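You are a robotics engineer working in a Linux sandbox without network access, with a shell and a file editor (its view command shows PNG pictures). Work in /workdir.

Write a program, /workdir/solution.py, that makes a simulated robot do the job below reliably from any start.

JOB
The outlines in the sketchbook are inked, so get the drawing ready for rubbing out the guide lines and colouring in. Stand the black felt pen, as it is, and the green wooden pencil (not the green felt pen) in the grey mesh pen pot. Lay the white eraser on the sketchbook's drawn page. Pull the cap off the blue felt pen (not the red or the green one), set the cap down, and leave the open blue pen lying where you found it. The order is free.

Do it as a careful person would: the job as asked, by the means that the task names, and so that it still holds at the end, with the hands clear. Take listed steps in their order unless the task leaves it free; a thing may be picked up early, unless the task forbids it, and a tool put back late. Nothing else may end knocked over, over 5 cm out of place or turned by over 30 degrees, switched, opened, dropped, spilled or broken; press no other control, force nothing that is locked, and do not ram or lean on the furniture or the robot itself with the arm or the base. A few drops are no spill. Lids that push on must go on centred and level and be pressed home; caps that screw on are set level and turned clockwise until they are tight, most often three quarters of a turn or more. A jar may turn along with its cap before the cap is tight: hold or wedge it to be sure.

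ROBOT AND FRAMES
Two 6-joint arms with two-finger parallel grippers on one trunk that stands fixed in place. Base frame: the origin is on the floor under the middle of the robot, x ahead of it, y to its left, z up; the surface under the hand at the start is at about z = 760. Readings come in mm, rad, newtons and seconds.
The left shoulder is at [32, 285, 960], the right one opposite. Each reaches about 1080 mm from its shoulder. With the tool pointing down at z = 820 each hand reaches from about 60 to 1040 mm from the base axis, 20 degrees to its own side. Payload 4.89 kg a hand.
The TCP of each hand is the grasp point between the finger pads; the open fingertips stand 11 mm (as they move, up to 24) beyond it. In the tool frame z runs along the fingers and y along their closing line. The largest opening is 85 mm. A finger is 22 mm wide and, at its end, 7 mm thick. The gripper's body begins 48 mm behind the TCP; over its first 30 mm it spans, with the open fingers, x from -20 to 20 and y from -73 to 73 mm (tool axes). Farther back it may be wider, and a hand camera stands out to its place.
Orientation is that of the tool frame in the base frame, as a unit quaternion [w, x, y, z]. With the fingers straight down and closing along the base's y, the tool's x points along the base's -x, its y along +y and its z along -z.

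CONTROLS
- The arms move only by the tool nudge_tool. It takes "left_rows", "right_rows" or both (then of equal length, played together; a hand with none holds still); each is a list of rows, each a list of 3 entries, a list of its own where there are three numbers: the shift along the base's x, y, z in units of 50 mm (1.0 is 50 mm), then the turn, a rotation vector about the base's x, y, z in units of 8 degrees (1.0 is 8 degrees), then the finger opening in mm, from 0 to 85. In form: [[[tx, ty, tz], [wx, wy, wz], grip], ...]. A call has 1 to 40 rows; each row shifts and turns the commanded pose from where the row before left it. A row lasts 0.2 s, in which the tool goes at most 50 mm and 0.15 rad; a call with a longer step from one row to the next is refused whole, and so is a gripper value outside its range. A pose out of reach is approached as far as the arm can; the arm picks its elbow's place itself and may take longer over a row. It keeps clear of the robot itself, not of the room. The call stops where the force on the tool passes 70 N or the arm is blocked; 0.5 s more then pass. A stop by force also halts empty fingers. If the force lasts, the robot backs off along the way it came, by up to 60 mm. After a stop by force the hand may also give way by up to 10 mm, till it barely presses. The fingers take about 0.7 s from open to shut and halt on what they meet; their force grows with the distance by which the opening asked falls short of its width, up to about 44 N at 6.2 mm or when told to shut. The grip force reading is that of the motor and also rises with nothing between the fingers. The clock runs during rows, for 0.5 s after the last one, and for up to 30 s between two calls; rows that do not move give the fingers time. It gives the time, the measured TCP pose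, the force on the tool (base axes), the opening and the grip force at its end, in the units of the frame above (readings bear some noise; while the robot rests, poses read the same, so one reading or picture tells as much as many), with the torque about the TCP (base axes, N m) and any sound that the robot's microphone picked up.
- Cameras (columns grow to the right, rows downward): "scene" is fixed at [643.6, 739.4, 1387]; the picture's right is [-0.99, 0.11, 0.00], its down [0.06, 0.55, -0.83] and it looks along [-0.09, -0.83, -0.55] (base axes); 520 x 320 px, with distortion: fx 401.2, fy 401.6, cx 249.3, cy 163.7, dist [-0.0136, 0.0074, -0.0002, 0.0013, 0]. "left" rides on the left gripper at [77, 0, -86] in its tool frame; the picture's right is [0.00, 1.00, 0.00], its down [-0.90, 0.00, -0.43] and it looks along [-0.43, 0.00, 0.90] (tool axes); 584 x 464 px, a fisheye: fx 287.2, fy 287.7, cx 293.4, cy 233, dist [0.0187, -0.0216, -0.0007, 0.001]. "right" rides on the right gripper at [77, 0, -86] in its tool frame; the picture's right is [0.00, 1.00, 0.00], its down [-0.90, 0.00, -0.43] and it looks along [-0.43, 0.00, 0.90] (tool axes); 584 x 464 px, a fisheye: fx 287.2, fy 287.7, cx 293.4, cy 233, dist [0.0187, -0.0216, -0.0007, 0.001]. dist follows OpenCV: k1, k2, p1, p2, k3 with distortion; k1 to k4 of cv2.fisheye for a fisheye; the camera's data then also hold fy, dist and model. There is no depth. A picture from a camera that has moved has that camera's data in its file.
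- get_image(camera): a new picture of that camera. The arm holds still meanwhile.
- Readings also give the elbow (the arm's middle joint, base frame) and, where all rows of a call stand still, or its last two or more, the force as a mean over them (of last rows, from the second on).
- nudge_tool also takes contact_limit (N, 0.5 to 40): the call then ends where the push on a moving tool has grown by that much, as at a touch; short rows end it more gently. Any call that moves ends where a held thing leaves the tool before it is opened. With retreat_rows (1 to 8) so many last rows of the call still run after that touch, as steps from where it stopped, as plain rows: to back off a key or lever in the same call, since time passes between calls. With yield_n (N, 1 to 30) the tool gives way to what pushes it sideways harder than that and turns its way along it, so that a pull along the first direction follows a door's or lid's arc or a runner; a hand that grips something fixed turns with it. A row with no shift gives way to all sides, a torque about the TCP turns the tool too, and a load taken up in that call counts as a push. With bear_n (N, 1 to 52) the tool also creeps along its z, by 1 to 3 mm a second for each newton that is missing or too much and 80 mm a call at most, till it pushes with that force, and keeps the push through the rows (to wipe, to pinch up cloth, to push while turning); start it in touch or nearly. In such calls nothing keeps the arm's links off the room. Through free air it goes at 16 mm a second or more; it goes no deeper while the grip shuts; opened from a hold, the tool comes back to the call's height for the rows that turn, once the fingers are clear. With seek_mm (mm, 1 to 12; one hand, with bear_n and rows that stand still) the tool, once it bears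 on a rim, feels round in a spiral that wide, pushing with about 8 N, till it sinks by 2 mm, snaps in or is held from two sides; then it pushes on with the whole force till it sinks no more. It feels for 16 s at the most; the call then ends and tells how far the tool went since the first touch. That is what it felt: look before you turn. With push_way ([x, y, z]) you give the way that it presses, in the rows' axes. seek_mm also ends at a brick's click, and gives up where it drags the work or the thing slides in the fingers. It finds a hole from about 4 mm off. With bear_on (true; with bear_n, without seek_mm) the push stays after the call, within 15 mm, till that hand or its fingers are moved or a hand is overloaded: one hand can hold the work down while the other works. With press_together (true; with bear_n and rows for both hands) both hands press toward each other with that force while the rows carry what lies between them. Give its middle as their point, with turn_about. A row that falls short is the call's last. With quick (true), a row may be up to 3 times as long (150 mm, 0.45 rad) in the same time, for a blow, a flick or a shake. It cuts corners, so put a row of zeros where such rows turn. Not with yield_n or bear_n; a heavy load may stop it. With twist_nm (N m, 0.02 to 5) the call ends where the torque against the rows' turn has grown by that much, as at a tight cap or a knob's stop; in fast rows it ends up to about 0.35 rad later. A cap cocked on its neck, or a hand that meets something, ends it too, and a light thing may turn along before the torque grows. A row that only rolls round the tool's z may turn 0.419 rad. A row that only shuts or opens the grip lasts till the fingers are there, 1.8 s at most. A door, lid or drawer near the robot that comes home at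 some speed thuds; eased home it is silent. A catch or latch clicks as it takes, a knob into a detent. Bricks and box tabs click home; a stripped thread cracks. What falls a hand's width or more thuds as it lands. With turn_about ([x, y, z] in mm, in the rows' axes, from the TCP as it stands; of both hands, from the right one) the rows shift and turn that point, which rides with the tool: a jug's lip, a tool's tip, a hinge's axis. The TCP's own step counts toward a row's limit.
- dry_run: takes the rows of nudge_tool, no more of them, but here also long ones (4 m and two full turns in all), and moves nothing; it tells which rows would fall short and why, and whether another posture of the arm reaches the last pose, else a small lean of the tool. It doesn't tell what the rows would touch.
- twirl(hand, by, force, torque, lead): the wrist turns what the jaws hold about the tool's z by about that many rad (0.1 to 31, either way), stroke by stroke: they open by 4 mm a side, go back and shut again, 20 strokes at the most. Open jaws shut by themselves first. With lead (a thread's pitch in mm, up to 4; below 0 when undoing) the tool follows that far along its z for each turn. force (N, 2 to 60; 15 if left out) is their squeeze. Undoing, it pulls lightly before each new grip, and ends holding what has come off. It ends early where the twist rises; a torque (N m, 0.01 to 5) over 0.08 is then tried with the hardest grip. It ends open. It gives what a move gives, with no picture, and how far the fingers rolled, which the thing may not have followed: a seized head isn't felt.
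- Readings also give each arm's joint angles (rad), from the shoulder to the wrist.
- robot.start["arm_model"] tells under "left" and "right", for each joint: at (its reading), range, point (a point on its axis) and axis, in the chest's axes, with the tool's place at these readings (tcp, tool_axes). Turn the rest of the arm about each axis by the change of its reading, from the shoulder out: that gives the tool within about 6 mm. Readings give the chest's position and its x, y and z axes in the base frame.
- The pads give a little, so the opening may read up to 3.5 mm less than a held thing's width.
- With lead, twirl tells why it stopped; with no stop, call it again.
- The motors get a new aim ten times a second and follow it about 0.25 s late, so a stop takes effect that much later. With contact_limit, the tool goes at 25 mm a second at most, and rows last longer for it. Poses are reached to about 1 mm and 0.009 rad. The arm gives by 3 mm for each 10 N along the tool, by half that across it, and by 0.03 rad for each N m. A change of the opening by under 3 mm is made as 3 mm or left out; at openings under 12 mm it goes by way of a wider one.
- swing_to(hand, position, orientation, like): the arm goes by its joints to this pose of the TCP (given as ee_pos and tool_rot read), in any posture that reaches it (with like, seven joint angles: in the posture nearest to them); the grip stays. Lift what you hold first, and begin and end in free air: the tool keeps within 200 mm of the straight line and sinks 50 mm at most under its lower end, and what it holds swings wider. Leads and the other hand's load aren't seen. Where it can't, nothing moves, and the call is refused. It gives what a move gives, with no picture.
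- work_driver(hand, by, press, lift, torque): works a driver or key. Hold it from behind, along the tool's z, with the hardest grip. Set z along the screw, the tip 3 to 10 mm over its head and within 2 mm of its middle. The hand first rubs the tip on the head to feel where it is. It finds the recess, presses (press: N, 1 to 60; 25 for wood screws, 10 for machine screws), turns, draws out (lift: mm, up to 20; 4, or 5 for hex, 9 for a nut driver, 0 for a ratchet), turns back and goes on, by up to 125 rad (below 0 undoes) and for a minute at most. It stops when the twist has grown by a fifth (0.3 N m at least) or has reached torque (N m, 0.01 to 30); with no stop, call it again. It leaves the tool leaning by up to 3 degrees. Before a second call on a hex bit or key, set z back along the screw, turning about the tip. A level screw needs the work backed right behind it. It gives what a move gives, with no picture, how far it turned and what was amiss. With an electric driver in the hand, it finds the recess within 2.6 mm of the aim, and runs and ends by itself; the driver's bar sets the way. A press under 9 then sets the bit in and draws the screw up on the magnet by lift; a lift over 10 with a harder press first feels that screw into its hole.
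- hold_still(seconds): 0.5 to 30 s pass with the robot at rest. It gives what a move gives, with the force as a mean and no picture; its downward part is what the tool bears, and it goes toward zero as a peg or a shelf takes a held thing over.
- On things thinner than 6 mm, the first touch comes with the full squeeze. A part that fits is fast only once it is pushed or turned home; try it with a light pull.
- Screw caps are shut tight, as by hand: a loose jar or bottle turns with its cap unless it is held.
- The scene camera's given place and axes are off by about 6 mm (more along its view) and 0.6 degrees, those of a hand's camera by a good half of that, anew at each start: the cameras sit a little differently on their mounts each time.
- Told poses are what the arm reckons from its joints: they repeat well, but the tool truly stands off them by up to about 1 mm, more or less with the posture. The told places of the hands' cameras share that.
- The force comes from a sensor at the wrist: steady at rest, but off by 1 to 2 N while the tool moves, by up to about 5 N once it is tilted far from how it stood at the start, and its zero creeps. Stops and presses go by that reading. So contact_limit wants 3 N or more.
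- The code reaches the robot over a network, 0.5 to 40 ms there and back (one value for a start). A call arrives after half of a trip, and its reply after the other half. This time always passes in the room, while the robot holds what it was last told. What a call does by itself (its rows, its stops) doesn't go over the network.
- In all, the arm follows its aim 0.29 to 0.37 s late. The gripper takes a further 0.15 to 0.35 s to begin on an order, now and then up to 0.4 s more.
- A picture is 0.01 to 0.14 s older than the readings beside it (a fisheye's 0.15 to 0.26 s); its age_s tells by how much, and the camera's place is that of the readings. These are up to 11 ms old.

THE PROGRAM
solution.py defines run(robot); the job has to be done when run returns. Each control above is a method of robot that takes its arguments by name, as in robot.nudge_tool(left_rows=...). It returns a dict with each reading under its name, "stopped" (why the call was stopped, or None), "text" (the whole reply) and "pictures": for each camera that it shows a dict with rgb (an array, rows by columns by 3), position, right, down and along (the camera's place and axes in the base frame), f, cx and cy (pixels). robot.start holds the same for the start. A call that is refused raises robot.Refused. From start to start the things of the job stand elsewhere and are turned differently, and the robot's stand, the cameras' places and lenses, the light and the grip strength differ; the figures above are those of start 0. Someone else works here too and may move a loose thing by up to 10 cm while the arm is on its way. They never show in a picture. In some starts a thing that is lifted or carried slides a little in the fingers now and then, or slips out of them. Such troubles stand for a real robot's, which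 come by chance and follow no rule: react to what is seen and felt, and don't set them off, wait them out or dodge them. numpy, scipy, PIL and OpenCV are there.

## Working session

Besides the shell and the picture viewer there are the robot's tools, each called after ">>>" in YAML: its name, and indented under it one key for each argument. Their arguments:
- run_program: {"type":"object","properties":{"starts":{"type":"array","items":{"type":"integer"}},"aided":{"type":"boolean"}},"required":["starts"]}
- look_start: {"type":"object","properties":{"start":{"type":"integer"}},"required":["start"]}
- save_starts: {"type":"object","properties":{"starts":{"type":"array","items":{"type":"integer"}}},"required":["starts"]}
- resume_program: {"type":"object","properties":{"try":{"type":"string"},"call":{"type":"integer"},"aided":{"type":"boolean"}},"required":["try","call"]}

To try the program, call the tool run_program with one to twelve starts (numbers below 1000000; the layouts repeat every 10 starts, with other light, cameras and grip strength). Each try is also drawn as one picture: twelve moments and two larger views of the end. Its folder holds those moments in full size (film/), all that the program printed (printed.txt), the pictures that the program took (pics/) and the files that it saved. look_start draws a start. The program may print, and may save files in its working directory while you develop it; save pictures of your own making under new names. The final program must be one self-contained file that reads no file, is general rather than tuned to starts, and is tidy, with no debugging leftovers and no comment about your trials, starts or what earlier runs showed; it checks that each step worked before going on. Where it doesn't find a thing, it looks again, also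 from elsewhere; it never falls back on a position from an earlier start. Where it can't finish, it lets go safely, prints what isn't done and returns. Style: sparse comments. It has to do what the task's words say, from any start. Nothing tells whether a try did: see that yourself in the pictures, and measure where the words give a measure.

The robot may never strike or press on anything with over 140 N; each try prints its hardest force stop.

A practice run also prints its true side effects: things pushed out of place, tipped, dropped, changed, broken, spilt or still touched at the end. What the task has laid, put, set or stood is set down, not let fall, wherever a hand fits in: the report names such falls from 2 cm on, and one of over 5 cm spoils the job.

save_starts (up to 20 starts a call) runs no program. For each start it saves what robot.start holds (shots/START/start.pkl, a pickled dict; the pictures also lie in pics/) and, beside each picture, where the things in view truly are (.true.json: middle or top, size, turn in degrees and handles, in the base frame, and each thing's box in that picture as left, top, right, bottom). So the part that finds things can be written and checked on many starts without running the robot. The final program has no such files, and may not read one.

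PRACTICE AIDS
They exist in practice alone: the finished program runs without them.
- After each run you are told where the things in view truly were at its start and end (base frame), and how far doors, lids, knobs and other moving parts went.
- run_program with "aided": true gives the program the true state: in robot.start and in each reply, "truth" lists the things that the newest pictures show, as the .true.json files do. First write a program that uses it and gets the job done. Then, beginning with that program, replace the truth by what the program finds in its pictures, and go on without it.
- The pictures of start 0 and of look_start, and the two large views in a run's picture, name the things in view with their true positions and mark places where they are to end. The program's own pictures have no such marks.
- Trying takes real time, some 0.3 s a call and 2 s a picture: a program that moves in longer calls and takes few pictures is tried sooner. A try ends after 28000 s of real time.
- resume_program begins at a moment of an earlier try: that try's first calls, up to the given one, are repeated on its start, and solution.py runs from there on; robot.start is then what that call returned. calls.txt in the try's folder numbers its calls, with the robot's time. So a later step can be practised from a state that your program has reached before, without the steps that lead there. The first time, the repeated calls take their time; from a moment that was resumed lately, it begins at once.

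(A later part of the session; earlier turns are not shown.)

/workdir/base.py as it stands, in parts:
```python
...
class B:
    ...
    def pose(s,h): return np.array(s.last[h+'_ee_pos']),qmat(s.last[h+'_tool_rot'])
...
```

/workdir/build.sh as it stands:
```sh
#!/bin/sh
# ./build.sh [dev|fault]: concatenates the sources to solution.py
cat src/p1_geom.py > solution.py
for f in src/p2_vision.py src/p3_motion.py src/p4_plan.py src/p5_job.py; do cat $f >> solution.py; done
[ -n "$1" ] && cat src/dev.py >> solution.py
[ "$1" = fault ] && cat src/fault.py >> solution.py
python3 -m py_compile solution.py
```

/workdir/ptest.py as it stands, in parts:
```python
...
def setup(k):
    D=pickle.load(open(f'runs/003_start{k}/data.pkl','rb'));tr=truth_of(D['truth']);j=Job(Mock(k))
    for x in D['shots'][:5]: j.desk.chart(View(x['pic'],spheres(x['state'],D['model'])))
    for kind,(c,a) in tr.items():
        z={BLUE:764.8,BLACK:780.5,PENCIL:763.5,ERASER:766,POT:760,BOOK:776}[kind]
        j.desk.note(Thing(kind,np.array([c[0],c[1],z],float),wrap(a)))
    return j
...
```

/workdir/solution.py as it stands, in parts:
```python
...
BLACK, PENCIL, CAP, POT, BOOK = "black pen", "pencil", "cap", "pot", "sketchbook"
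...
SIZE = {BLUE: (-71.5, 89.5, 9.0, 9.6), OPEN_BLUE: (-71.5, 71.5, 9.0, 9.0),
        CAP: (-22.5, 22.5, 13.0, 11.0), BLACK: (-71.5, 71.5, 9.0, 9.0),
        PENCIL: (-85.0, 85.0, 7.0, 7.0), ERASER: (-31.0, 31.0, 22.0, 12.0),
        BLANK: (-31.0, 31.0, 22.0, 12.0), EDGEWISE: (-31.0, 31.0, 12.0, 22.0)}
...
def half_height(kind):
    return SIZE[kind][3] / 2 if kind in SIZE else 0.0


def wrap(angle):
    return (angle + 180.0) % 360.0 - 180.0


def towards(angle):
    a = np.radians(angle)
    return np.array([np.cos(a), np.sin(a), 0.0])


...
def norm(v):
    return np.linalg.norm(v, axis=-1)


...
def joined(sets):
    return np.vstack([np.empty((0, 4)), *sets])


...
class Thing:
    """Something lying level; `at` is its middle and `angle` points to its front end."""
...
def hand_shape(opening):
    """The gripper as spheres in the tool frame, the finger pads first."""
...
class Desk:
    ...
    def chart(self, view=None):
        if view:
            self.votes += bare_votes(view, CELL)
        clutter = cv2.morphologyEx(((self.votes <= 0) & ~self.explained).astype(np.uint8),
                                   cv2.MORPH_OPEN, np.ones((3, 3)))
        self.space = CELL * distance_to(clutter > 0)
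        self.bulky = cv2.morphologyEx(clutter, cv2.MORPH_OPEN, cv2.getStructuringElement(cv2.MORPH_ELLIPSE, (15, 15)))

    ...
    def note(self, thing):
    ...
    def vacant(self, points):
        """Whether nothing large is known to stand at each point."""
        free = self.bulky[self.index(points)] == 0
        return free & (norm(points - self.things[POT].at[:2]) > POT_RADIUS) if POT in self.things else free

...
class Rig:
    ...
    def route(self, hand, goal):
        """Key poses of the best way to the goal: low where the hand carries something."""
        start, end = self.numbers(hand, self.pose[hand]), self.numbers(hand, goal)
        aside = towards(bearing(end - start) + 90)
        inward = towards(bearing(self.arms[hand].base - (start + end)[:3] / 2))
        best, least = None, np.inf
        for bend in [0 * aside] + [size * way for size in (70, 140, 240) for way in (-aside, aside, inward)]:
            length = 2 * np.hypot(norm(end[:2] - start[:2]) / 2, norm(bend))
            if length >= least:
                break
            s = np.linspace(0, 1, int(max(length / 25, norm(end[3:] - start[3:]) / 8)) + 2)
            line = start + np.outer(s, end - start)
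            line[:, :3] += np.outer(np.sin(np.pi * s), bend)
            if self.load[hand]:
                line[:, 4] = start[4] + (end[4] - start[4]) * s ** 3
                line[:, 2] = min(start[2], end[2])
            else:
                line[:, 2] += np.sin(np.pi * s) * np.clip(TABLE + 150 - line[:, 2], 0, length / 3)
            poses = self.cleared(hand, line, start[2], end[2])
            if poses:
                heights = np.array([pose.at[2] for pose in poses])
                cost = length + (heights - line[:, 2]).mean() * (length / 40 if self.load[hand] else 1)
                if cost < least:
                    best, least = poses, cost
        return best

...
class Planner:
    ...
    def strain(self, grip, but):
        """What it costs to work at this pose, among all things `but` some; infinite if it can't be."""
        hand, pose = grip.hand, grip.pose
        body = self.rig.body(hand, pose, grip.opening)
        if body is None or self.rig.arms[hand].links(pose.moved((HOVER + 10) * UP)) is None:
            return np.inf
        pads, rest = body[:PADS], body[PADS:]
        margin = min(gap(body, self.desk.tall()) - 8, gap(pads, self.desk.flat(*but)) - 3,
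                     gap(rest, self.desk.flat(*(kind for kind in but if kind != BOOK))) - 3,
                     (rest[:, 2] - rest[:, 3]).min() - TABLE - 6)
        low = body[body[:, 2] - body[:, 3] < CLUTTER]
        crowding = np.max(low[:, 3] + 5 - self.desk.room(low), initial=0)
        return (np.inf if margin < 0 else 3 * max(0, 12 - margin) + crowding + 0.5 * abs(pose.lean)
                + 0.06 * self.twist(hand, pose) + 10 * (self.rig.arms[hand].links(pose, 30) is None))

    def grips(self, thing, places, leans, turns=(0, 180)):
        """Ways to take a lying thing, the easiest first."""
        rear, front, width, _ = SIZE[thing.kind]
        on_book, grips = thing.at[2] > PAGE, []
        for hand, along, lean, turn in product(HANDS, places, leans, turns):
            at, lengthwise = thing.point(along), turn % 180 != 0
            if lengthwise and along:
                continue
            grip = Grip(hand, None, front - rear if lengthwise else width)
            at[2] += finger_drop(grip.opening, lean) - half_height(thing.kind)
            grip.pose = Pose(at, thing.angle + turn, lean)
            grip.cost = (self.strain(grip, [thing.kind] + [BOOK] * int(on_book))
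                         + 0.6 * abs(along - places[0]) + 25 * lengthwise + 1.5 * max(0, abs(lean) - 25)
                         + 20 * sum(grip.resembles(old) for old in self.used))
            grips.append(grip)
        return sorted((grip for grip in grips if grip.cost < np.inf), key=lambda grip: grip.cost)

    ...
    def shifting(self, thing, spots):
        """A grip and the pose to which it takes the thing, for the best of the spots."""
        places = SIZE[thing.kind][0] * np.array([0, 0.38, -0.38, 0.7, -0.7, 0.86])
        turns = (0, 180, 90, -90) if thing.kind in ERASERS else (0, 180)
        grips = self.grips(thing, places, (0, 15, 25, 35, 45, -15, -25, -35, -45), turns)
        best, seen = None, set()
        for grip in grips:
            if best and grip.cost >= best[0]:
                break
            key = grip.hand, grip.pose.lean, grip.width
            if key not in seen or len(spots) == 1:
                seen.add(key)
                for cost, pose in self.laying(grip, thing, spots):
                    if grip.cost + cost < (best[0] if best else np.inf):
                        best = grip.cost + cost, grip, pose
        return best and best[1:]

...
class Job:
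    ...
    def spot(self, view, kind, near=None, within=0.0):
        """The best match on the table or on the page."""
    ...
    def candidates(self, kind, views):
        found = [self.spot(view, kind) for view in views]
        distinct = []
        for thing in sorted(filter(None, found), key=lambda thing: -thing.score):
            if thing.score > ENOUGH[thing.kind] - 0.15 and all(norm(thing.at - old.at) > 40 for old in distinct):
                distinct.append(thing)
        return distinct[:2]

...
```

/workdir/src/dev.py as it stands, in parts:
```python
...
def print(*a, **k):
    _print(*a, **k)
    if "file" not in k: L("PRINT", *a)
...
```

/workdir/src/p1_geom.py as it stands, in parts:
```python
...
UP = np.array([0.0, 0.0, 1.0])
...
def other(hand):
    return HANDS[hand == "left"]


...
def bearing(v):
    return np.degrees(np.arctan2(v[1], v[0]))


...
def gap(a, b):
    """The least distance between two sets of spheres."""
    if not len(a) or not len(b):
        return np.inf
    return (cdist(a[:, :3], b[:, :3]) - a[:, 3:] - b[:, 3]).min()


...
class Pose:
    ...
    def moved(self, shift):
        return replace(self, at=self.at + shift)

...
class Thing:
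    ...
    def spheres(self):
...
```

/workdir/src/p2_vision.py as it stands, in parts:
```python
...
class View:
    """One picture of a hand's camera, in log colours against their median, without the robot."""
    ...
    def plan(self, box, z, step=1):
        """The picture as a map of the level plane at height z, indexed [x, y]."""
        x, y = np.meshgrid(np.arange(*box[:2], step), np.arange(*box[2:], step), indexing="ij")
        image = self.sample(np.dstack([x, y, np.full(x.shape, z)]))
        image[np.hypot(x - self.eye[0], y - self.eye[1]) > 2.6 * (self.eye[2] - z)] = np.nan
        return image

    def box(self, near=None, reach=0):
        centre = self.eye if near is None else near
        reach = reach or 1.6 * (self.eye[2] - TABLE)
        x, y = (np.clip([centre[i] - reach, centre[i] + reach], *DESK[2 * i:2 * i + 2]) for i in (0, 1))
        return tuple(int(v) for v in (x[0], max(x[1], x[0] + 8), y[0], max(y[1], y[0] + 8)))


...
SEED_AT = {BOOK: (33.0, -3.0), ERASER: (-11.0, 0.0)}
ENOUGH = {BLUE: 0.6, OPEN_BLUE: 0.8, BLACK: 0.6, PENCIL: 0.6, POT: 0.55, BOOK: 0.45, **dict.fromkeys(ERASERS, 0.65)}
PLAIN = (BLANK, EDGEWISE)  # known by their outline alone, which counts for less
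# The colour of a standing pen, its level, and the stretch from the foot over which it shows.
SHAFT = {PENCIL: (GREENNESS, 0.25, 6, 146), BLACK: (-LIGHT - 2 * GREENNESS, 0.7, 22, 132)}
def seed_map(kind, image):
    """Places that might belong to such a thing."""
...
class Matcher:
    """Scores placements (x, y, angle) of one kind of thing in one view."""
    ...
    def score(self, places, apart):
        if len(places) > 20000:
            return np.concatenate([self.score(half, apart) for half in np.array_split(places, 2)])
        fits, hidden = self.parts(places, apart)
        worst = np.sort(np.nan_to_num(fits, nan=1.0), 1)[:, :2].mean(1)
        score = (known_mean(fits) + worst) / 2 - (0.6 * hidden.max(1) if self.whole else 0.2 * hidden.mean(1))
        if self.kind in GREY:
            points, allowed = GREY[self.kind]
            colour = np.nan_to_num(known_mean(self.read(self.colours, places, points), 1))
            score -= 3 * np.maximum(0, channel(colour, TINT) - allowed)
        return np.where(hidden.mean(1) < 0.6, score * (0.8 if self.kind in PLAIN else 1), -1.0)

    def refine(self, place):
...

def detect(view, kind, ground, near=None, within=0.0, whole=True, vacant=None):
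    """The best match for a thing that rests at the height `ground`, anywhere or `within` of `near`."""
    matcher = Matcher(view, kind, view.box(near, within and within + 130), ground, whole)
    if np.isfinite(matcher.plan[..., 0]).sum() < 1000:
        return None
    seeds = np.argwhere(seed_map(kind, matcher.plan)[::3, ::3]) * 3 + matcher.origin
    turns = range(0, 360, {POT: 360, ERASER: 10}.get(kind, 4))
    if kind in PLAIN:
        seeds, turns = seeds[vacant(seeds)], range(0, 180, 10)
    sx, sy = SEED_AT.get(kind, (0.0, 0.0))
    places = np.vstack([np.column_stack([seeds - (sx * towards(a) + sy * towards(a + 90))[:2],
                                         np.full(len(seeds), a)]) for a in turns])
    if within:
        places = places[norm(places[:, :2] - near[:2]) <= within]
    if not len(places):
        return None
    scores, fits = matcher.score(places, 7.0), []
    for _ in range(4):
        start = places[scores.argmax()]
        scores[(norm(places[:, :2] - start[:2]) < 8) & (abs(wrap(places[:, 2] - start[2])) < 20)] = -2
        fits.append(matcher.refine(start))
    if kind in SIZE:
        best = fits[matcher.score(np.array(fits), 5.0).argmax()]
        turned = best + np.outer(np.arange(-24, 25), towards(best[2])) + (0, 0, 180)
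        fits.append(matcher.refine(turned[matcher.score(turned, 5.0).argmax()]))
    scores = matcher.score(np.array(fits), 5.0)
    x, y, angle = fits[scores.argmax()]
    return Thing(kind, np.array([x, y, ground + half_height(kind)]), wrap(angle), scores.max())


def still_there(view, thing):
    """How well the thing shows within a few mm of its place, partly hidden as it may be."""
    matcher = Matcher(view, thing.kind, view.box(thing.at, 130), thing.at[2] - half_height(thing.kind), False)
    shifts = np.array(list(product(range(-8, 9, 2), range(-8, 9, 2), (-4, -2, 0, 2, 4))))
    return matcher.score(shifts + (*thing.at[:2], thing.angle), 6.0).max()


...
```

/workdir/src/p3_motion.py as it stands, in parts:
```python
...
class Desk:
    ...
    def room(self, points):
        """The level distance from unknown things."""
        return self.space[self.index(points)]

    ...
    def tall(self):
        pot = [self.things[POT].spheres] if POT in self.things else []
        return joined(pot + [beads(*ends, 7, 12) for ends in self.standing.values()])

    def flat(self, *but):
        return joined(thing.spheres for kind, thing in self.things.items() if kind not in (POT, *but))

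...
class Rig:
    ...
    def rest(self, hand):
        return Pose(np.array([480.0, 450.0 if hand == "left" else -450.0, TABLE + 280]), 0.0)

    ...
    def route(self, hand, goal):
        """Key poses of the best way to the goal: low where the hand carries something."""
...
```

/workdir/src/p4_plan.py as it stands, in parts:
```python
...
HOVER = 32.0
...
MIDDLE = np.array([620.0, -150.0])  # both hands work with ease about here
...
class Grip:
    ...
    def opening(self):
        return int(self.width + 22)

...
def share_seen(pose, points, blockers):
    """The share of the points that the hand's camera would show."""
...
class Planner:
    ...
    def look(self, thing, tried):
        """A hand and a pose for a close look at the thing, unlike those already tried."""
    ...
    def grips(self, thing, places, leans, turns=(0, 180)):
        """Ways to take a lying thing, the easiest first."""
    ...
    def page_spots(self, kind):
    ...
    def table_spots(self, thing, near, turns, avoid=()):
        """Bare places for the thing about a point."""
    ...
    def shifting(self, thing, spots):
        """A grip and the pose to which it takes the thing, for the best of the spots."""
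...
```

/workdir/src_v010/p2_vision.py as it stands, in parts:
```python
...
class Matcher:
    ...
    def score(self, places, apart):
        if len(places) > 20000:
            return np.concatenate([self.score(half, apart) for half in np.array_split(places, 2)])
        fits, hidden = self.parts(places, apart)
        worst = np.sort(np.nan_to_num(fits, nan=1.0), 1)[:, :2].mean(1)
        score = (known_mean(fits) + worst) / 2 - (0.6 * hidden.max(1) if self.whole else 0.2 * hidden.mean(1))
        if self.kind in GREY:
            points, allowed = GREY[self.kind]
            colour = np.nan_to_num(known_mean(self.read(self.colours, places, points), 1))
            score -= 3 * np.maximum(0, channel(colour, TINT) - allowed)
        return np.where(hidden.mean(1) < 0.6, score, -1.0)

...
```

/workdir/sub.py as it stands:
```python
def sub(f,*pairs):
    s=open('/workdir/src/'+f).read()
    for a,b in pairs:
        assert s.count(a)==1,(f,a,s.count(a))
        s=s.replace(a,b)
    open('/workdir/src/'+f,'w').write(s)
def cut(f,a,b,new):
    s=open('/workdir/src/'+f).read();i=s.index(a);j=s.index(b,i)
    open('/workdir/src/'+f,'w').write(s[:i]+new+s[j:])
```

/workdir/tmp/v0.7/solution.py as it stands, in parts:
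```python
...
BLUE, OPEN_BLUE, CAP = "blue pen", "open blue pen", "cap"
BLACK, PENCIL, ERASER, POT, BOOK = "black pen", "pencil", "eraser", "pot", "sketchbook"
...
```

View /workdir/tmp/m.png

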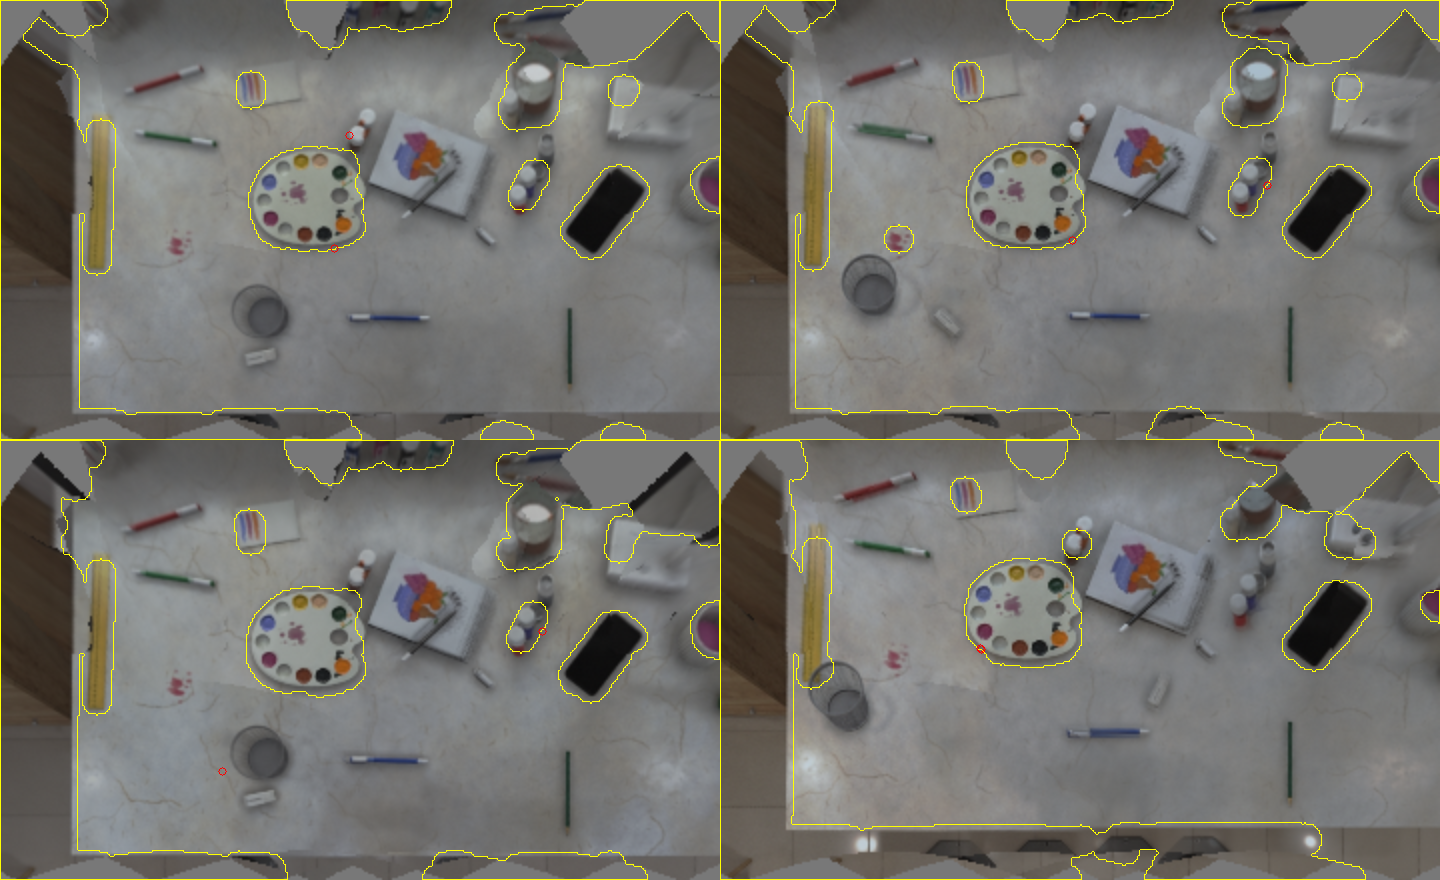

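```bash
cd /workdir && export PYTHONPATH=$PYTHONPATH:/workdir && python3 - <<'E'
from sub import *
sub('p2_vision.py',
('''score * (0.8 if self.kind in PLAIN else 1), -1.0)''','score, -1.0)'),
('''PLAIN = (BLANK, EDGEWISE)  # known by their outline alone, which counts for less\n''','''PLAIN = (BLANK, EDGEWISE)\n'''))
cut('p2_vision.py','def detect(','def still_there','''def detect(view, kind, ground, near=None, within=0.0, whole=True, vacant=None):
    """The best match for a thing that rests at the height `ground`, anywhere or `within` of `near`.
    What is known by its outline alone counts for less, and only at `vacant` places."""
    matcher = Matcher(view, kind, view.box(near, within and within + 130), ground, whole)

    def rate(places, apart):
        return matcher.score(places, apart) * (0.8 * vacant(places[:, :2]) if kind in PLAIN else 1)

    if np.isfinite(matcher.plan[..., 0]).sum() < 1000:
        return None
    seeds = np.argwhere(seed_map(kind, matcher.plan)[::3, ::3]) * 3 + matcher.origin
    turns = range(0, 180, 10) if kind in PLAIN else range(0, 360, {POT: 360, ERASER: 10}.get(kind, 4))
    sx, sy = SEED_AT.get(kind, (0.0, 0.0))
    places = np.vstack([np.column_stack([seeds - (sx * towards(a) + sy * towards(a + 90))[:2],
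                                         np.full(len(seeds), a)]) for a in turns])
    if within:
        places = places[norm(places[:, :2] - near[:2]) <= within]
    if not len(places):
        return None
    scores, fits = rate(places, 7.0), []
    for _ in range(4):
        start = places[scores.argmax()]
        scores[(norm(places[:, :2] - start[:2]) < 8) & (abs(wrap(places[:, 2] - start[2])) < 20)] = -2
        fits.append(matcher.refine(start))
    if kind in SIZE:
        best = fits[rate(np.array(fits), 5.0).argmax()]
        turned = best + np.outer(np.arange(-24, 25), towards(best[2])) + (0, 0, 180)
        fits.append(matcher.refine(turned[rate(turned, 5.0).argmax()]))
    scores = rate(np.array(fits), 5.0)
    x, y, angle = fits[scores.argmax()]
    return Thing(kind, np.array([x, y, ground + half_height(kind)]), wrap(angle), scores.max())


''')
E
./build.sh; cat > e6.py <<'E'
# 5120: Job.spot for the eraser on the program's own pictures
from solution import *
import json,glob,sys
from PIL import Image
def load(f):
    j=json.load(open(f[:-3]+'json'));j['rgb']=np.array(Image.open(f).convert('RGB'));j.setdefault('f',j.get('fx'));return j
fs=sorted(f for f in glob.glob('runs/011_start5120/pics/*.png') if not f.split('/')[-1].startswith('000'))
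job=Job.__new__(Job);job.desk=d=Desk();V=[]
def view(f):
    j=load(f);ax=np.array([j['right'],j['down'],j['along']]);y=ax[0];z=0.9*ax[2]-0.43*ax[1];z/=norm(z);x=np.cross(y,z);at=np.array(j['position'])-77*x+86*z
    s=hand_shape(85).copy();s[:,:3]=s[:,:3]@np.array([x,y,z])+at
    return View(j,s)
for f in fs[:5]: V.append(view(f));d.chart(V[-1])
for k in (BOOK,POT,BLUE,BLACK,ERASER,PENCIL):
    t=job.candidates(k,V);print(k,[(c.kind,c.at.round(),round(c.score,2)) for c in t]);d.note(t[0])
for f in fs[int(sys.argv[1]):int(sys.argv[2])]:
    v=view(f);t=job.spot(v,ERASER);print(f.split('/')[-1],v.eye.round(),t and (t.kind,t.at.round().tolist(),round(t.angle),round(t.score,2)))
E
python3 e6.py 14 60 & timeout 570 python3 e3.py 4 012 > tmp/o7.txt; wait; cat tmp/o7.txt
```

```text
sketchbook [('sketchbook', array([ 926., -119.,  776.]), np.float64(0.87)), ('sketchbook', array([863., 619., 776.]), np.float64(0.33))]
pot [('pot', array([628., 205., 760.]), np.float64(0.9)), ('pot', array([ 780., -440.,  760.]), np.float64(0.45))]
blue pen [('blue pen', array([625., -48., 765.]), np.float64(0.88))]
black pen [('black pen', array([ 867., -114.,  780.]), np.float64(0.91))]
eraser [('eraser', array([550., 219., 766.]), np.float64(0.99)), ('eraser on its edge', array([ 854., -646.,  771.]), np.float64(0.55))]
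pencil [('pencil', array([ 554., -403.,  764.]), np.float64(0.92))]
085_right.png [ 784. -167. 1016.] ('eraser on its edge', [980.0, 44.0, 771.0], 41, np.float64(0.46))
088_left.png [494. 241. 993.] ('eraser', [549.0, 218.0, 766.0], -77, np.float64(0.98))
093_right.png [555. 194. 920.] ('eraser', [551.0, 219.0, 766.0], -78, np.float64(0.95))
100_right.png [ 783. -168. 1016.] ('eraser', [1017.0, 33.0, 766.0], 23, np.float64(0.42))
102_left.png [506. 167. 993.] ('upturned eraser', [596.0, 252.0, 766.0], -144, np.float64(0.79))
104_left.png [ 507.  168. 1088.] ('upturned eraser', [596.0, 252.0, 766.0], 36, np.float64(0.8))
106_left.png [ 569.  197. 1042.] ('upturned eraser', [593.0, 251.0, 766.0], 36, np.float64(0.8))
109_right.png [ 583. -330. 1147.] ('eraser on its edge', [854.0, -646.0, 771.0], 26, np.float64(0.61))
111_right.png [ 584. -107. 1148.] ('eraser on its edge', [628.0, 410.0, 771.0], 117, np.float64(0.71))
113_left.png [ 582.  401. 1148.] ('upturned eraser', [598.0, 255.0, 766.0], 35, np.float64(0.8))
117_left.png [ 584.  129. 1147.] ('eraser', [596.0, 254.0, 766.0], -144, np.float64(0.88))
119_left.png [ 777.   79. 1102.] ('eraser', [907.0, 176.0, 766.0], -150, np.float64(0.46))
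121_left.png [540. 272. 993.] ('upturned eraser', [596.0, 254.0, 766.0], -145, np.float64(0.8))
124_left.png [ 539.  272. 1088.] ('upturned eraser', [597.0, 254.0, 766.0], 35, np.float64(0.8))
126_left.png [ 593.  313. 1042.] ('upturned eraser', [594.0, 252.0, 766.0], -144, np.float64(0.8))
128_left.png [567. 127. 993.] ('upturned eraser', [597.0, 254.0, 766.0], -144, np.float64(0.75))
130_left.png [ 567.  127. 1088.] ('eraser', [598.0, 255.0, 766.0], -142, np.float64(0.81))
132_left.png [ 540.  272. 1043.] ('upturned eraser', [596.0, 254.0, 766.0], -145, np.float64(0.8))
135_right.png [ 551. -360. 1148.] ('eraser on its edge', [850.0, -642.0, 771.0], -154, np.float64(0.61))
137_right.png [ 651. -258. 1148.] ('upturned eraser', [1022.0, 46.0, 766.0], -32, np.float64(0.53))
139_left.png [ 573.  201. 1146.] ('upturned eraser', [594.0, 251.0, 766.0], -144, np.float64(0.8))
142_left.png [ 591.  421. 1147.] ('eraser', [863.0, 225.0, 766.0], -2, np.float64(0.53))
144_left.png [ 769.  331. 1102.] ('eraser on its edge', [910.0, -94.0, 787.0], 66, np.float64(0.47))
146_left.png [ 746.   34. 1079.] ('eraser', [1020.0, 23.0, 766.0], -33, np.float64(0.5))
148_left.png [855.  91. 918.] ('upturned eraser', [994.0, 7.0, 766.0], -144, np.float64(0.48))
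151_left.png [908. 198. 958.] ('upturned eraser', [981.0, 10.0, 766.0], -67, np.float64(0.44))
154_left.png [818. -23. 959.] ('eraser', [1043.0, 29.0, 766.0], -22, np.float64(0.35))
156_left.png [736. 257. 959.] ('eraser', [862.0, 221.0, 766.0], 0, np.float64(0.53))
159_left.png [757. 220. 862.] ('eraser', [860.0, 220.0, 766.0], 2, np.float64(0.33))
162_right.png [ 782. -170. 1016.] ('eraser on its edge', [900.0, -144.0, 787.0], 160, np.float64(0.4))
164_left.png [732. 252. 959.] ('eraser', [863.0, 220.0, 766.0], 0, np.float64(0.51))
167_left.png [757. 220. 862.] ('eraser', [860.0, 220.0, 766.0], 2, np.float64(0.34))
175_right.png [ 781. -170. 1016.] ('upturned eraser', [1017.0, 48.0, 766.0], -28, np.float64(0.53))
177_left.png [733. 252. 958.] ('eraser', [862.0, 220.0, 766.0], 0, np.float64(0.46))
179_left.png [ 764.  334. 1006.] ('upturned eraser', [1001.0, -8.0, 766.0], -56, np.float64(0.65))
181_left.png [ 722.  166. 1006.] ('upturned eraser', [999.0, 5.0, 766.0], 23, np.float64(0.45))
183_right.png [ 584. -329. 1148.] ('eraser on its edge', [852.0, -646.0, 771.0], 29, np.float64(0.56))
186_right.png [ 583. -108. 1147.] ('upturned eraser', [593.0, 250.0, 766.0], 36, np.float64(0.56))
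188_left.png [ 584.  400. 1146.] ('upturned eraser', [597.0, 255.0, 766.0], -145, np.float64(0.8))
191_left.png [ 583.  130. 1147.] ('eraser', [597.0, 253.0, 766.0], -144, np.float64(0.87))
193_left.png [ 778.   78. 1102.] ('eraser', [1014.0, 16.0, 766.0], -32, np.float64(0.51))
196_left.png [538. 270. 993.] ('upturned eraser', [596.0, 254.0, 766.0], 35, np.float64(0.8))
198_left.png [ 540.  272. 1087.] ('upturned eraser', [596.0, 254.0, 766.0], -144, np.float64(0.8))
200_left.png [ 593.  313. 1044.] ('upturned eraser', [594.0, 252.0, 766.0], 36, np.float64(0.8))
202_left.png [556. 175. 994.] ('upturned eraser', [596.0, 253.0, 766.0], 38, np.float64(0.67))
204_left.png [ 556.  175. 1087.] ('upturned eraser', [596.0, 253.0, 766.0], -144, np.float64(0.8))
eraser 55 time 0.9681382064359734
   0.66 012.52/32 look [1132. -291.  766.] paint jar lid 91 d 394
   0.6 012.52/29 look<run [686. 267. 766.] pen pot 72 d 547
   0.58 012.52/15 look<run [688. 268. 766.] pen pot 73 d 548
   0.57 012.56/4 look<survey< [1007.   71.  766.] paint jar lid 11 d 406
   0.53 012.50/4 look<survey< [1000.   18.  766.] paint jar lid 5 d 407
   0.49 012.52/23 look<run [829. 119. 766.] pen cap 166 d 439
   0.48 012.51/18 look [1094. -347.  766.] paint jar lid 105 d 402
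   0.48 012.52/9 look<run [829. 118. 766.] pen cap 166 d 439
  true [0.36 0.61 0.86 0.94 1.  ]
upturned eraser 50 time 0.9255595888410296
   0.6 012.51/4 look<survey< [ 888. -356.  766.] sketchbook 233 d 559
   0.6 012.52/15 look<run [650. 274. 766.] pen pot 70 d 546
   0.6 012.50/4 look<survey< [1002.   16.  766.] paint jar lid 5 d 408
   0.56 012.51/2 look<survey< [717. 432. 766.] pen pot 53 d 405
   0.55 012.50/13 look<run [ 901. -136.  782.] sketchbook 26 d 399
   0.53 012.51/13 look<run [ 903. -143.  782.] sketchbook 27 d 399
   0.52 012.56/13 look<run [897. -86. 782.] sketchbook 29 d 402
   0.51 012.52/18 look [929.  78. 766.] felt pen 137 d 328
  true [0.4  0.63 0.72 0.78 0.8 ]
eraser on its edge 36 time 0.8970623498871213
   0.66 012.56/7 look<run [768.  82. 771.] pen cap 147 d 403
   0.66 012.50/20 look [989.  41. 771.] painted page 173 d 446
   0.64 012.52/1 look<survey< [ 912. -607.  771.] paint jar lid 337 d 705
   0.62 012.56/3 look<survey< [593. 556. 771.] pen pot 89 d 568
   0.61 012.52/29 look<run [ 909. -607.  771.] paint jar lid 337 d 703
   0.59 012.50/4 look<survey< [ 945. -354.  771.] sketchbook 229 d 569
   0.59 012.52/26 look<run [1032. -567.  771.] mobile phone 213 d 617
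   0.56 012.50/0 look<survey< [ 856. -642.  771.] mobile phone 177 d 559
  true [0.35 0.44 0.52 0.78 0.8 ]
```

```bash
cd /workdir && grep -h "^     eraser \[" runs/00[6-9]*/log.txt | awk '{s=$0; if (s ~ /eraser \[ *-?[0-9]\.[0-9]? +-?[0-9]\.[0-9]? *\]$/) print}' | sed 's/.*\(7[0-9][0-9]\)\. *\] a.* s\([0-9.]*\) .*/\1 \2/' | sort -k1,1 -k2,2n | awk '{a[$1]=a[$1]" "$2} END{for(k in a) print k, a[k]}'
```

```text
766  0.67 0.71 0.71 0.73 0.76 0.77 0.77 0.79 0.80 0.81 0.81 0.83 0.86 0.88 0.88 0.88 0.89 0.91 0.91 0.92 0.92 0.92 0.93 0.94 0.95 0.95 0.95 0.96 0.97 0.97 0.97 0.97 0.97 0.97 0.97 0.97 0.97 0.98 0.98 0.98 0.98 0.98 0.98 0.98 0.98 0.98 0.98 0.98 0.98 0.99 0.99 0.99 0.99 0.99 0.99 0.99 0.99 0.99 0.99 0.99 0.99 0.99 1.00 1.00 1.00 1.00 1.00 1.00 1.00 1.00 1.00 1.00 1.00 1.00 1.00 1.00
782  0.36 0.39 0.55 0.59 0.66 0.69 0.70 0.72 0.74 0.78 0.78 0.79 0.80 0.81 0.81 0.82 0.82 0.90 0.91 0.93 0.95 0.95 0.96 0.97 0.97 0.97 0.97 0.97 0.97 0.97 0.97 0.98 0.98 0.99 0.99 0.99 0.99 0.99 0.99 0.99 0.99 0.99 0.99 0.99 0.99 0.99 0.99 0.99 0.99 0.99 0.99 0.99 0.99 0.99 0.99 0.99 0.99 0.99 0.99 0.99 0.99 0.99 0.99 0.99 0.99 1.00 1.00 1.00 1.00 1.00 1.00 1.00 1.00 1.00 1.00 1.00 1.00 1.00 1.00 1.00 1.00 1.00 1.00 1.00 1.00 1.00 1.00 1.00
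```

```bash
cd /workdir && export PYTHONPATH=$PYTHONPATH:/workdir && python3 - <<'E'
from sub import *
sub('p2_vision.py',('(0.8 * vacant(','(0.75 * vacant('))
E
./build.sh; cat near.py; cat ptest.py | head -40
```

```text
# a pen that lies against the pot: is there a way to get it?
from ptest import *
import copy
rng=np.random.default_rng(int(sys.argv[1]))
for k in map(int,sys.argv[2:]):
    j0=setup(k);out=[];t0=time.time()
    for it in range(6):
        j=copy.deepcopy(j0);T=j.desk.things;p=T[POT].at;a=towards(rng.uniform(0,45));kind=(PENCIL,BLACK)[it%2]
        del T[BLACK]
        if kind==PENCIL: j.desk.standing[BLACK]=np.array([p-22*a+4*UP,p+52*a+126*UP]);del T[ERASER]
        T.pop(kind,0);ang=rng.uniform(0,360);d=rng.uniform(45,60);s=rng.uniform(-50,50)
        pen=Thing(kind,p+d*towards(ang+rng.choice([-90,90]))+s*towards(ang)+half_height(kind)*UP,ang)
        if gap(pen.spheres,j.desk.flat())<3 or j.desk.room(pen.spheres).min()<5: continue
        j.desk.note(pen);h,q=j.plan.look(pen,[]);seen=share_seen(q,pen.spheres[:,:3],j.desk.tall())
        r=j.plan.potting(pen);how='direct'
        if not r:
            r=j.plan.shifting(pen,j.plan.table_spots(pen,MIDDLE,(0,-pen.angle)));how='relay' if r else 'NONE'
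        if r:
            g=r[0];h=g.hand;rig=j.rig;rig.opening[h]=g.opening;rig.pose[other(h)]=rig.rest(other(h));rig.pose[h]=rig.rest(h)
            if rig.route(h,g.pose.moved(HOVER*UP)) is None: how+='-noway'
            rig.pose[h]=g.pose;rig.load[h]=g.load(T.pop(kind))
            if how=='relay' and rig.route(h,r[1].moved(14*UP)) is None: how+='-nocarry'
            if how=='direct' and r[1] and rig.route(h,r[1][0]) is None: how+='-nocarry'
        out.append(f'{kind[:3]} d{d:.0f} s{s:.0f} see{seen:.1f} {how}')
    print(k,out,round(time.time()-t0),flush=True)
import pickle,sys,time,numpy as np
from solution import *
from vtest import truth_of,spheres
class Mock:
    def __init__(s,k): s.start=pickle.load(open(f'shots/{k}/start.pkl','rb'))
def setup(k):
    D=pickle.load(open(f'runs/003_start{k}/data.pkl','rb'));tr=truth_of(D['truth']);j=Job(Mock(k))
    for x in D['shots'][:5]: j.desk.chart(View(x['pic'],spheres(x['state'],D['model'])))
    for kind,(c,a) in tr.items():
        z={BLUE:764.8,BLACK:780.5,PENCIL:763.5,ERASER:766,POT:760,BOOK:776}[kind]
        j.desk.note(Thing(kind,np.array([c[0],c[1],z],float),wrap(a)))
    return j
def P(p): return f"{p.at.round().astype(int).tolist()} h{wrap(p.heading):.0f} l{p.lean:.0f}".replace(', ',',')
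def G(g): return f"{g.hand[0]}:{P(g.pose)} w{g.width:.0f} c{g.cost:.0f}"
if __name__=='__main__':
  for k in map(int,sys.argv[1:]):
    j=setup(k);T=j.desk.things;t=time.time()
    def lap():
        global t; d=time.time()-t;t=time.time();return f'[{d:.1f}s]'
    print('==',k,'pot',T[POT].at[:2])
    r=j.plan.uncapping(T[BLUE]);print(' cap',r and (G(r[0]),(r[1].at-T[BLUE].at).round().tolist(),G(r[2])),lap())
    for kind in (BLACK,PENCIL):
        r=j.plan.potting(T[kind])
        if not r:
            g,p=j.plan.shifting(T[kind],j.plan.table_spots(T[kind],MIDDLE,(0,-T[kind].angle)));print('  relay',G(g),P(p));j.desk.note(g.load(T[kind]).lying(p));r=j.plan.potting(T[kind])
        g,m=r;h=m[1] if m else g;load=h.load(m[2] if m else T[kind])
        c,e,f=min(j.plan.insertions(h.hand,load,h.pose.heading),key=lambda x:x[0])
        print(' ',kind,G(g),m and (P(m[0]),G(m[1])),'->',P(f),round(c),lap())
        j.desk.standing[kind]=f.world(load.ends);del T[kind]
        if kind==BLACK:
            r=j.plan.shifting(T[ERASER],j.plan.page_spots());print('  eraser',r and (G(r[0]),P(r[1]),T[BOOK].offset(r[1].at).round()),lap())
```

```bash
cd /workdir && export PYTHONPATH=$PYTHONPATH:/workdir && sed -i 's/page_spots())/page_spots(ERASER))/' ptest.py && cat > neare.py <<'E'
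# an eraser that lies against the pot: is there a way to get it?
from ptest import *
import copy
rng=np.random.default_rng(int(sys.argv[1]))
for k in map(int,sys.argv[2:]):
    j0=setup(k);out=[];t0=time.time()
    for it in range(5):
        j=copy.deepcopy(j0);T=j.desk.things;p=T[POT].at;a=towards(rng.uniform(0,45));kind=(BLANK,EDGEWISE,ERASER)[it%3]
        del T[BLACK];j.desk.standing[BLACK]=np.array([p-22*a+4*UP,p+52*a+126*UP]);del T[ERASER]
        ang=rng.uniform(0,360);d=rng.uniform(52,62);s=rng.uniform(-30,30)
        e=Thing(kind,p+d*towards(ang+90)+s*towards(ang)+half_height(kind)*UP,ang)
        if it==3: e=Thing(kind,p+(d+20)*towards(ang)+half_height(kind)*UP,ang+s)
        if k==0 and it==0: e=Thing(kind,p+(-32,49,6),-144)
        if gap(e.spheres,j.desk.flat())<3 or j.desk.room(e.spheres).min()<5: continue
        j.desk.note(e);h,q=j.plan.look(e,[]);seen=share_seen(q,e.spheres[:,:3],j.desk.tall())
        r=j.plan.shifting(e,j.plan.page_spots(kind));how='direct'
        if not r:
            r=j.plan.shifting(e,j.plan.table_spots(e,MIDDLE,(0,-e.angle)));how='relay' if r else 'NONE'
        if r:
            g=r[0];h=g.hand;rig=j.rig;rig.opening[h]=g.opening;rig.pose[other(h)]=rig.rest(other(h));rig.pose[h]=rig.rest(h)
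            if rig.route(h,g.pose.moved(HOVER*UP)) is None: how+='-noway'
            rig.pose[h]=g.pose;rig.load[h]=g.load(T.pop(kind));ro=rig.route(h,r[1].moved(14*UP))
            how+='-nocarry' if ro is None else f' {h[0]}w{g.width:.0f}l{g.pose.lean:.0f} up{max(x.at[2] for x in ro)-g.pose.at[2]:.0f}'
        out.append(f'{kind[:3]} d{d:.0f} s{s:.0f} see{seen:.1f} {how}')
    print(k,out,round(time.time()-t0),flush=True)
E
timeout 560 python3 neare.py 1 0 1 2 3 4 & timeout 560 python3 neare.py 2 5 6 7 8 9; wait
```

```text
5 ['upt d60 s-24 see1.0 direct lw62l35 up40', 'upt d56 s8 see1.0 direct lw22l35 up40', 'era d56 s-19 see1.0 NONE'] 1
0 ['upt d53 s27 see1.0 direct rw62l-25 up144', 'era d60 s-5 see1.0 direct rw62l-15 up40', 'upt d55 s-3 see1.0 direct rw22l15 up40', 'era d54 s-14 see1.0 direct rw62l-25 up40'] 3
6 ['upt d61 s17 see1.0 direct lw62l-25 up40', 'era d57 s12 see1.0 direct lw62l35 up152', 'upt d58 s-6 see1.0 direct lw22l25 up40', 'era d61 s-4 see1.0 direct lw62l35 up40'] 3
1 ['upt d57 s29 see1.0 NONE', 'era d57 s-13 see1.0 direct lw62l35 up72', 'era d57 s-23 see1.0 direct lw62l-45 up120', 'upt d58 s25 see1.0 direct lw22l25 up40', 'era d57 s-26 see1.0 direct lw12l-15 up88'] 3
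7 ['upt d60 s-0 see1.0 direct lw62l35 up40', 'era d57 s-17 see1.0 relay lw62l-25 up40', 'upt d56 s28 see1.0 direct lw22l35 up64', 'era d56 s-18 see1.0 NONE'] 2
2 ['era d57 s15 see1.0 direct rw62l-25 up40', 'era d59 s17 see1.0 NONE', 'upt d54 s-25 see1.0 direct rw22l25 up40', 'era d61 s-2 see1.0 NONE'] 2
8 ['era d53 s-3 see1.0 direct lw62l-25 up72', 'era d57 s26 see1.0 NONE', 'upt d58 s0 see1.0 relay lw22l15 up40', 'era d59 s3 see1.0 direct lw62l-25 up112'] 2
3 ['upt d58 s13 see1.0 direct lw62l35 up152', 'era d54 s8 see1.0 direct lw62l35 up72', 'era d54 s-1 see1.0 direct lw62l35 up144', 'upt d58 s-29 see1.0 direct lw22l25 up56'] 3
9 ['upt d61 s17 see1.0 NONE', 'era d52 s20 see1.0 NONE', 'era d62 s-3 see1.0 direct lw62l35 up120', 'era d53 s-17 see1.0 direct lw62l-35 up120'] 2
4 ['upt d60 s-17 see1.0 direct rw62l-25 up120', 'era d60 s-20 see1.0 direct lw62l35 up120', 'era d59 s-19 see1.0 direct rw62l-25 up104', 'upt d55 s-5 see1.0 direct lw22l-35 up40', 'era d56 s14 see1.0 direct rw62l-25 up40'] 3
```

```bash
cd /workdir && export PYTHONPATH=$PYTHONPATH:/workdir && cat routes.py && cat > eroute.py <<'E'
# height of the eraser's way to the page
from ptest import *
import copy
rng=np.random.default_rng(int(sys.argv[1]))
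for k in map(int,sys.argv[2:]):
    j0=setup(k);out=[]
    for it in range(6):
        j=copy.deepcopy(j0);T=j.desk.things;p=T[POT].at;a=towards(10)
        del T[BLACK];j.desk.standing[BLACK]=np.array([p-22*a+4*UP,p+52*a+126*UP]);e=T.pop(ERASER)
        if it: e=Thing(ERASER,e.at+rng.uniform(40,100)*towards(rng.uniform(0,360)),e.angle+rng.uniform(-20,20))
        if gap(e.spheres,joined([j.desk.flat(),j.desk.tall()]))<10 or j.desk.room(e.spheres).min()<5: continue
        j.desk.note(e);r=j.plan.shifting(e,j.plan.page_spots(ERASER));how=''
        if not r:
            r=j.plan.shifting(e,j.plan.table_spots(e,MIDDLE,(0,-e.angle)));how='relay' if r else 'NONE'
        if r:
            g=r[0];h=g.hand;rig=j.rig;rig.opening[h]=g.opening;rig.pose[other(h)]=rig.rest(other(h))
            rig.pose[h]=g.pose;rig.load[h]=g.load(T.pop(ERASER));ro=rig.route(h,r[1].moved(14*UP))
            how+='-nocarry' if ro is None else f'{h[0]} up{max(x.at[2] for x in ro)-g.pose.at[2]:.0f} L{norm(np.diff([x.at for x in ro],axis=0)).sum():.0f}'
        out.append(how)
    print(k,out,flush=True)
E
python3 eroute.py 1 0 1 2 3 4 > tmp/a.txt & python3 eroute.py 2 5 6 7 8 9 > tmp/b.txt; wait; cat tmp/a.txt tmp/b.txt; sed -i 's|(length / 40 if|(length / 10 if|' solution.py; python3 eroute.py 1 0 1 2 3 4 > tmp/a.txt & python3 eroute.py 2 5 6 7 8 9 > tmp/b.txt; wait; echo; cat tmp/a.txt tmp/b.txt; ./build.sh
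```

```text
# are there routes between the poses that the planner hands out?
from ptest import *
rng=np.random.default_rng(int(sys.argv[1]))
for k in map(int,sys.argv[2:]):
    j=setup(k);T=j.desk.things;rig=j.rig;bad=[];n=0;t0=time.time()
    p=T[POT].at;a=towards(20);j.desk.standing[BLACK]=np.array([p-22*a+4*UP,p+52*a+126*UP]);del T[BLACK]
    e=T[ERASER];spots=j.plan.page_spots()
    gs=j.plan.grips(e,(0,-12,12),(0,15,25,35,-15,-25,-35),(0,180,90,-90))
    for g in [gs[i] for i in rng.permutation(min(len(gs),60))[:30]]:
        lay=cheapest(j.plan.laying(g,e,spots))
        if not lay: continue
        h=g.hand;n+=1;rig.opening[h]=g.opening;rig.pose[other(h)]=rig.rest(other(h))
        lh,lp=j.plan.look(e,[]);rig.pose[h]=lp if lh==h else rig.rest(h)
        if rig.route(h,g.pose.moved(HOVER*UP)) is None: bad.append(('to',G(g)))
        rig.pose[h]=g.pose;rig.load[h]=g.load(e);del T[ERASER]
        if rig.route(h,lay[0].moved(14*UP)) is None: bad.append(('carry',G(g),P(lay[0])))
        rig.load[h]=None;T[ERASER]=e;rig.pose[h]=lay[0].moved(HOVER*UP);rig.opening[h]=85
        lh,lp=j.plan.look(T[BOOK],[])
        if lh==h and rig.route(h,lp) is None: bad.append(('look',P(lay[0]),P(lp)))
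        if rig.route(h,rig.rest(h)) is None: bad.append(('rest',P(lay[0])))
    print(k,n,bad,round(time.time()-t0),flush=True)
0 ['r up72 L595', 'r up48 L671', 'r up40 L614', 'r up40 L502', 'r up64 L462']
1 ['r up40 L532', 'r up64 L556', 'r up64 L591', 'r up40 L571', 'r up40 L474', 'r up64 L570']
2 ['r up40 L347', 'r up40 L358', 'r up40 L310', 'l up40 L371']
3 ['r up40 L164', 'r up64 L252', 'r up40 L160', 'r up64 L183', 'r up40 L130']
4 ['l up40 L383', 'r up40 L375', 'NONE']
5 ['r up40 L400', 'r up40 L442', 'r up40 L386', 'r up40 L375', 'r up40 L387']
6 ['r up40 L484', 'r up40 L420', 'r up40 L504', 'r up40 L417', 'r up40 L429', 'r up40 L473']
7 ['r up40 L205', 'r up40 L173', 'r up40 L275', 'r up40 L270', 'r up40 L163', 'r up40 L295']
8 ['r up40 L411', 'r up40 L464', 'r up40 L479']
9 ['r up40 L223', 'r up40 L202', 'r up40 L176', 'r up40 L304']

0 ['r up72 L595', 'r up48 L671', 'r up40 L614', 'r up40 L502', 'r up64 L462']
1 ['r up40 L532', 'r up40 L602', 'r up40 L632', 'r up40 L571', 'r up40 L474', 'r up40 L613']
2 ['r up40 L347', 'r up40 L358', 'r up40 L310', 'l up40 L371']
3 ['r up40 L164', 'r up64 L252', 'r up40 L160', 'r up64 L183', 'r up40 L130']
4 ['l up40 L383', 'r up40 L375', 'NONE']
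5 ['r up40 L400', 'r up40 L442', 'r up40 L386', 'r up40 L375', 'r up40 L387']
6 ['r up40 L484', 'r up40 L420', 'r up40 L504', 'r up40 L417', 'r up40 L429', 'r up40 L473']
7 ['r up40 L205', 'r up40 L173', 'r up40 L275', 'r up40 L270', 'r up40 L163', 'r up40 L295']
8 ['r up40 L411', 'r up40 L464', 'r up40 L479']
9 ['r up40 L223', 'r up40 L202', 'r up40 L176', 'r up40 L304']
```

```bash
cd /workdir && export PYTHONPATH=$PYTHONPATH:/workdir && cat > neare2.py <<'E'
# map of places about the pot where an eraser can't be taken
from ptest import *
import copy
rng=np.random.default_rng(int(sys.argv[1]));N=F=0
for k in map(int,sys.argv[2:]):
    j=setup(k);T=j.desk.things;p=T[POT].at;a=towards(10);del T[BLACK];j.desk.standing[BLACK]=np.array([p-22*a+4*UP,p+52*a+126*UP]);del T[ERASER];out=[];n=0
    for it in range(60):
        d=rng.uniform(52,95);b=rng.uniform(0,360);e=Thing(ERASER,p+d*towards(b)+6*UP,rng.uniform(0,180))
        clear=norm(e.spheres[:,:2]-p[:2]).min()-46
        if clear<1 or gap(e.spheres,j.desk.flat())<3 or j.desk.room(e.spheres).min()<5: continue
        T[ERASER]=e;n+=1
        gs=j.plan.grips(e,-31*np.array([0, 0.38, -0.38, 0.7, -0.7, 0.86]),(0, 15, 25, 35, 45, -15, -25, -35, -45),(0,180,90,-90))
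        r=gs and j.plan.shifting(e,j.plan.table_spots(e,MIDDLE,(0,-e.angle)))
        if not r: out.append(f'd{d:.0f} gap{clear:.0f} b{wrap(b-bearing(p-(32,285,0))):.0f} rel{wrap(2*(e.angle-b))/2:.0f} g{len(gs)}')
        del T[ERASER]
    print(k,p[:2],len(out),'/',n,out,flush=True)
E
python3 neare2.py 1 0 1 2 3 4 > tmp/a.txt & python3 neare2.py 2 5 6 7 8 9 > tmp/b.txt; wait; cat tmp/a.txt tmp/b.txt
```

```text
0 [625. 204.] 1 / 30 ['d64 gap7 b10 rel-66 g0']
1 [664. 430.] 3 / 34 ['d57 gap2 b117 rel67 g0', 'd61 gap5 b136 rel-66 g0', 'd64 gap6 b-165 rel-63 g0']
2 [652. 204.] 2 / 37 ['d64 gap6 b-6 rel61 g0', 'd61 gap3 b-150 rel-62 g0']
3 [848. 423.] 5 / 32 ['d60 gap2 b-74 rel-62 g0', 'd74 gap17 b-35 rel67 g0', 'd61 gap1 b117 rel-57 g0', 'd86 gap18 b-49 rel35 g0', 'd58 gap3 b164 rel71 g0']
4 [619. 275.] 2 / 39 ['d58 gap2 b-145 rel-67 g0', 'd63 gap12 b-11 rel84 g0']
5 [818. 474.] 2 / 27 ['d66 gap10 b-41 rel-68 g0', 'd54 gap1 b127 rel-74 g0']
6 [617. 471.] 1 / 20 ['d65 gap8 b3 rel-64 g0']
7 [730. 505.] 2 / 25 ['d61 gap4 b62 rel65 g0', 'd53 gap1 b0 rel-79 g0']
8 [661. 543.] 0 / 23 []
9 [718. 476.] 1 / 23 ['d59 gap4 b134 rel-68 g0']
```

```bash
cd /workdir && export PYTHONPATH=$PYTHONPATH:/workdir && sed -i 's|gap(body, self.desk.tall()) - 8|gap(body, self.desk.tall()) - 2|' solution.py; python3 neare2.py 1 0 1 2 3 4 > tmp/a.txt & python3 neare2.py 2 5 6 7 8 9 > tmp/b.txt; wait; cat tmp/a.txt tmp/b.txt; ./build.sh; sed -i 's|(0,180,90,-90)|(0,180,90,-90,20,-20,160,200)|' neare2.py; sed -i 's|turn % 180 != 0|turn % 180 == 90|; s|(0, 180, 90, -90) if|(0,180,90,-90,20,-20,160,200) if|' solution.py;  python3 neare2.py 1 0 1 2 3 4 > tmp/a.txt & python3 neare2.py 2 5 6 7 8 9 > tmp/b.txt; wait; echo; cat tmp/a.txt tmp/b.txt; ./build.sh;sed -i 's|(0,180,90,-90,20,-20,160,200)|(0,180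,90,-90)|' neare2.py
```

```text
0 [625. 204.] 0 / 30 []
1 [664. 430.] 0 / 34 []
2 [652. 204.] 0 / 37 []
3 [848. 423.] 1 / 32 ['d74 gap17 b-35 rel67 g0']
4 [619. 275.] 0 / 39 []
5 [818. 474.] 0 / 27 []
6 [617. 471.] 0 / 20 []
7 [730. 505.] 1 / 25 ['d53 gap1 b0 rel-79 g0']
8 [661. 543.] 0 / 23 []
9 [718. 476.] 0 / 23 []

0 [625. 204.] 0 / 30 []
1 [664. 430.] 2 / 34 ['d57 gap2 b117 rel67 g0', 'd61 gap5 b136 rel-66 g0']
2 [652. 204.] 0 / 37 []
3 [848. 423.] 2 / 32 ['d74 gap17 b-35 rel67 g0', 'd58 gap3 b164 rel71 g0']
4 [619. 275.] 2 / 39 ['d58 gap2 b-145 rel-67 g0', 'd63 gap12 b-11 rel84 g0']
5 [818. 474.] 1 / 27 ['d54 gap1 b127 rel-74 g0']
6 [617. 471.] 0 / 20 []
7 [730. 505.] 2 / 25 ['d61 gap4 b62 rel65 g0', 'd53 gap1 b0 rel-79 g0']
8 [661. 543.] 0 / 23 []
9 [718. 476.] 1 / 23 ['d59 gap4 b134 rel-68 g0']
```

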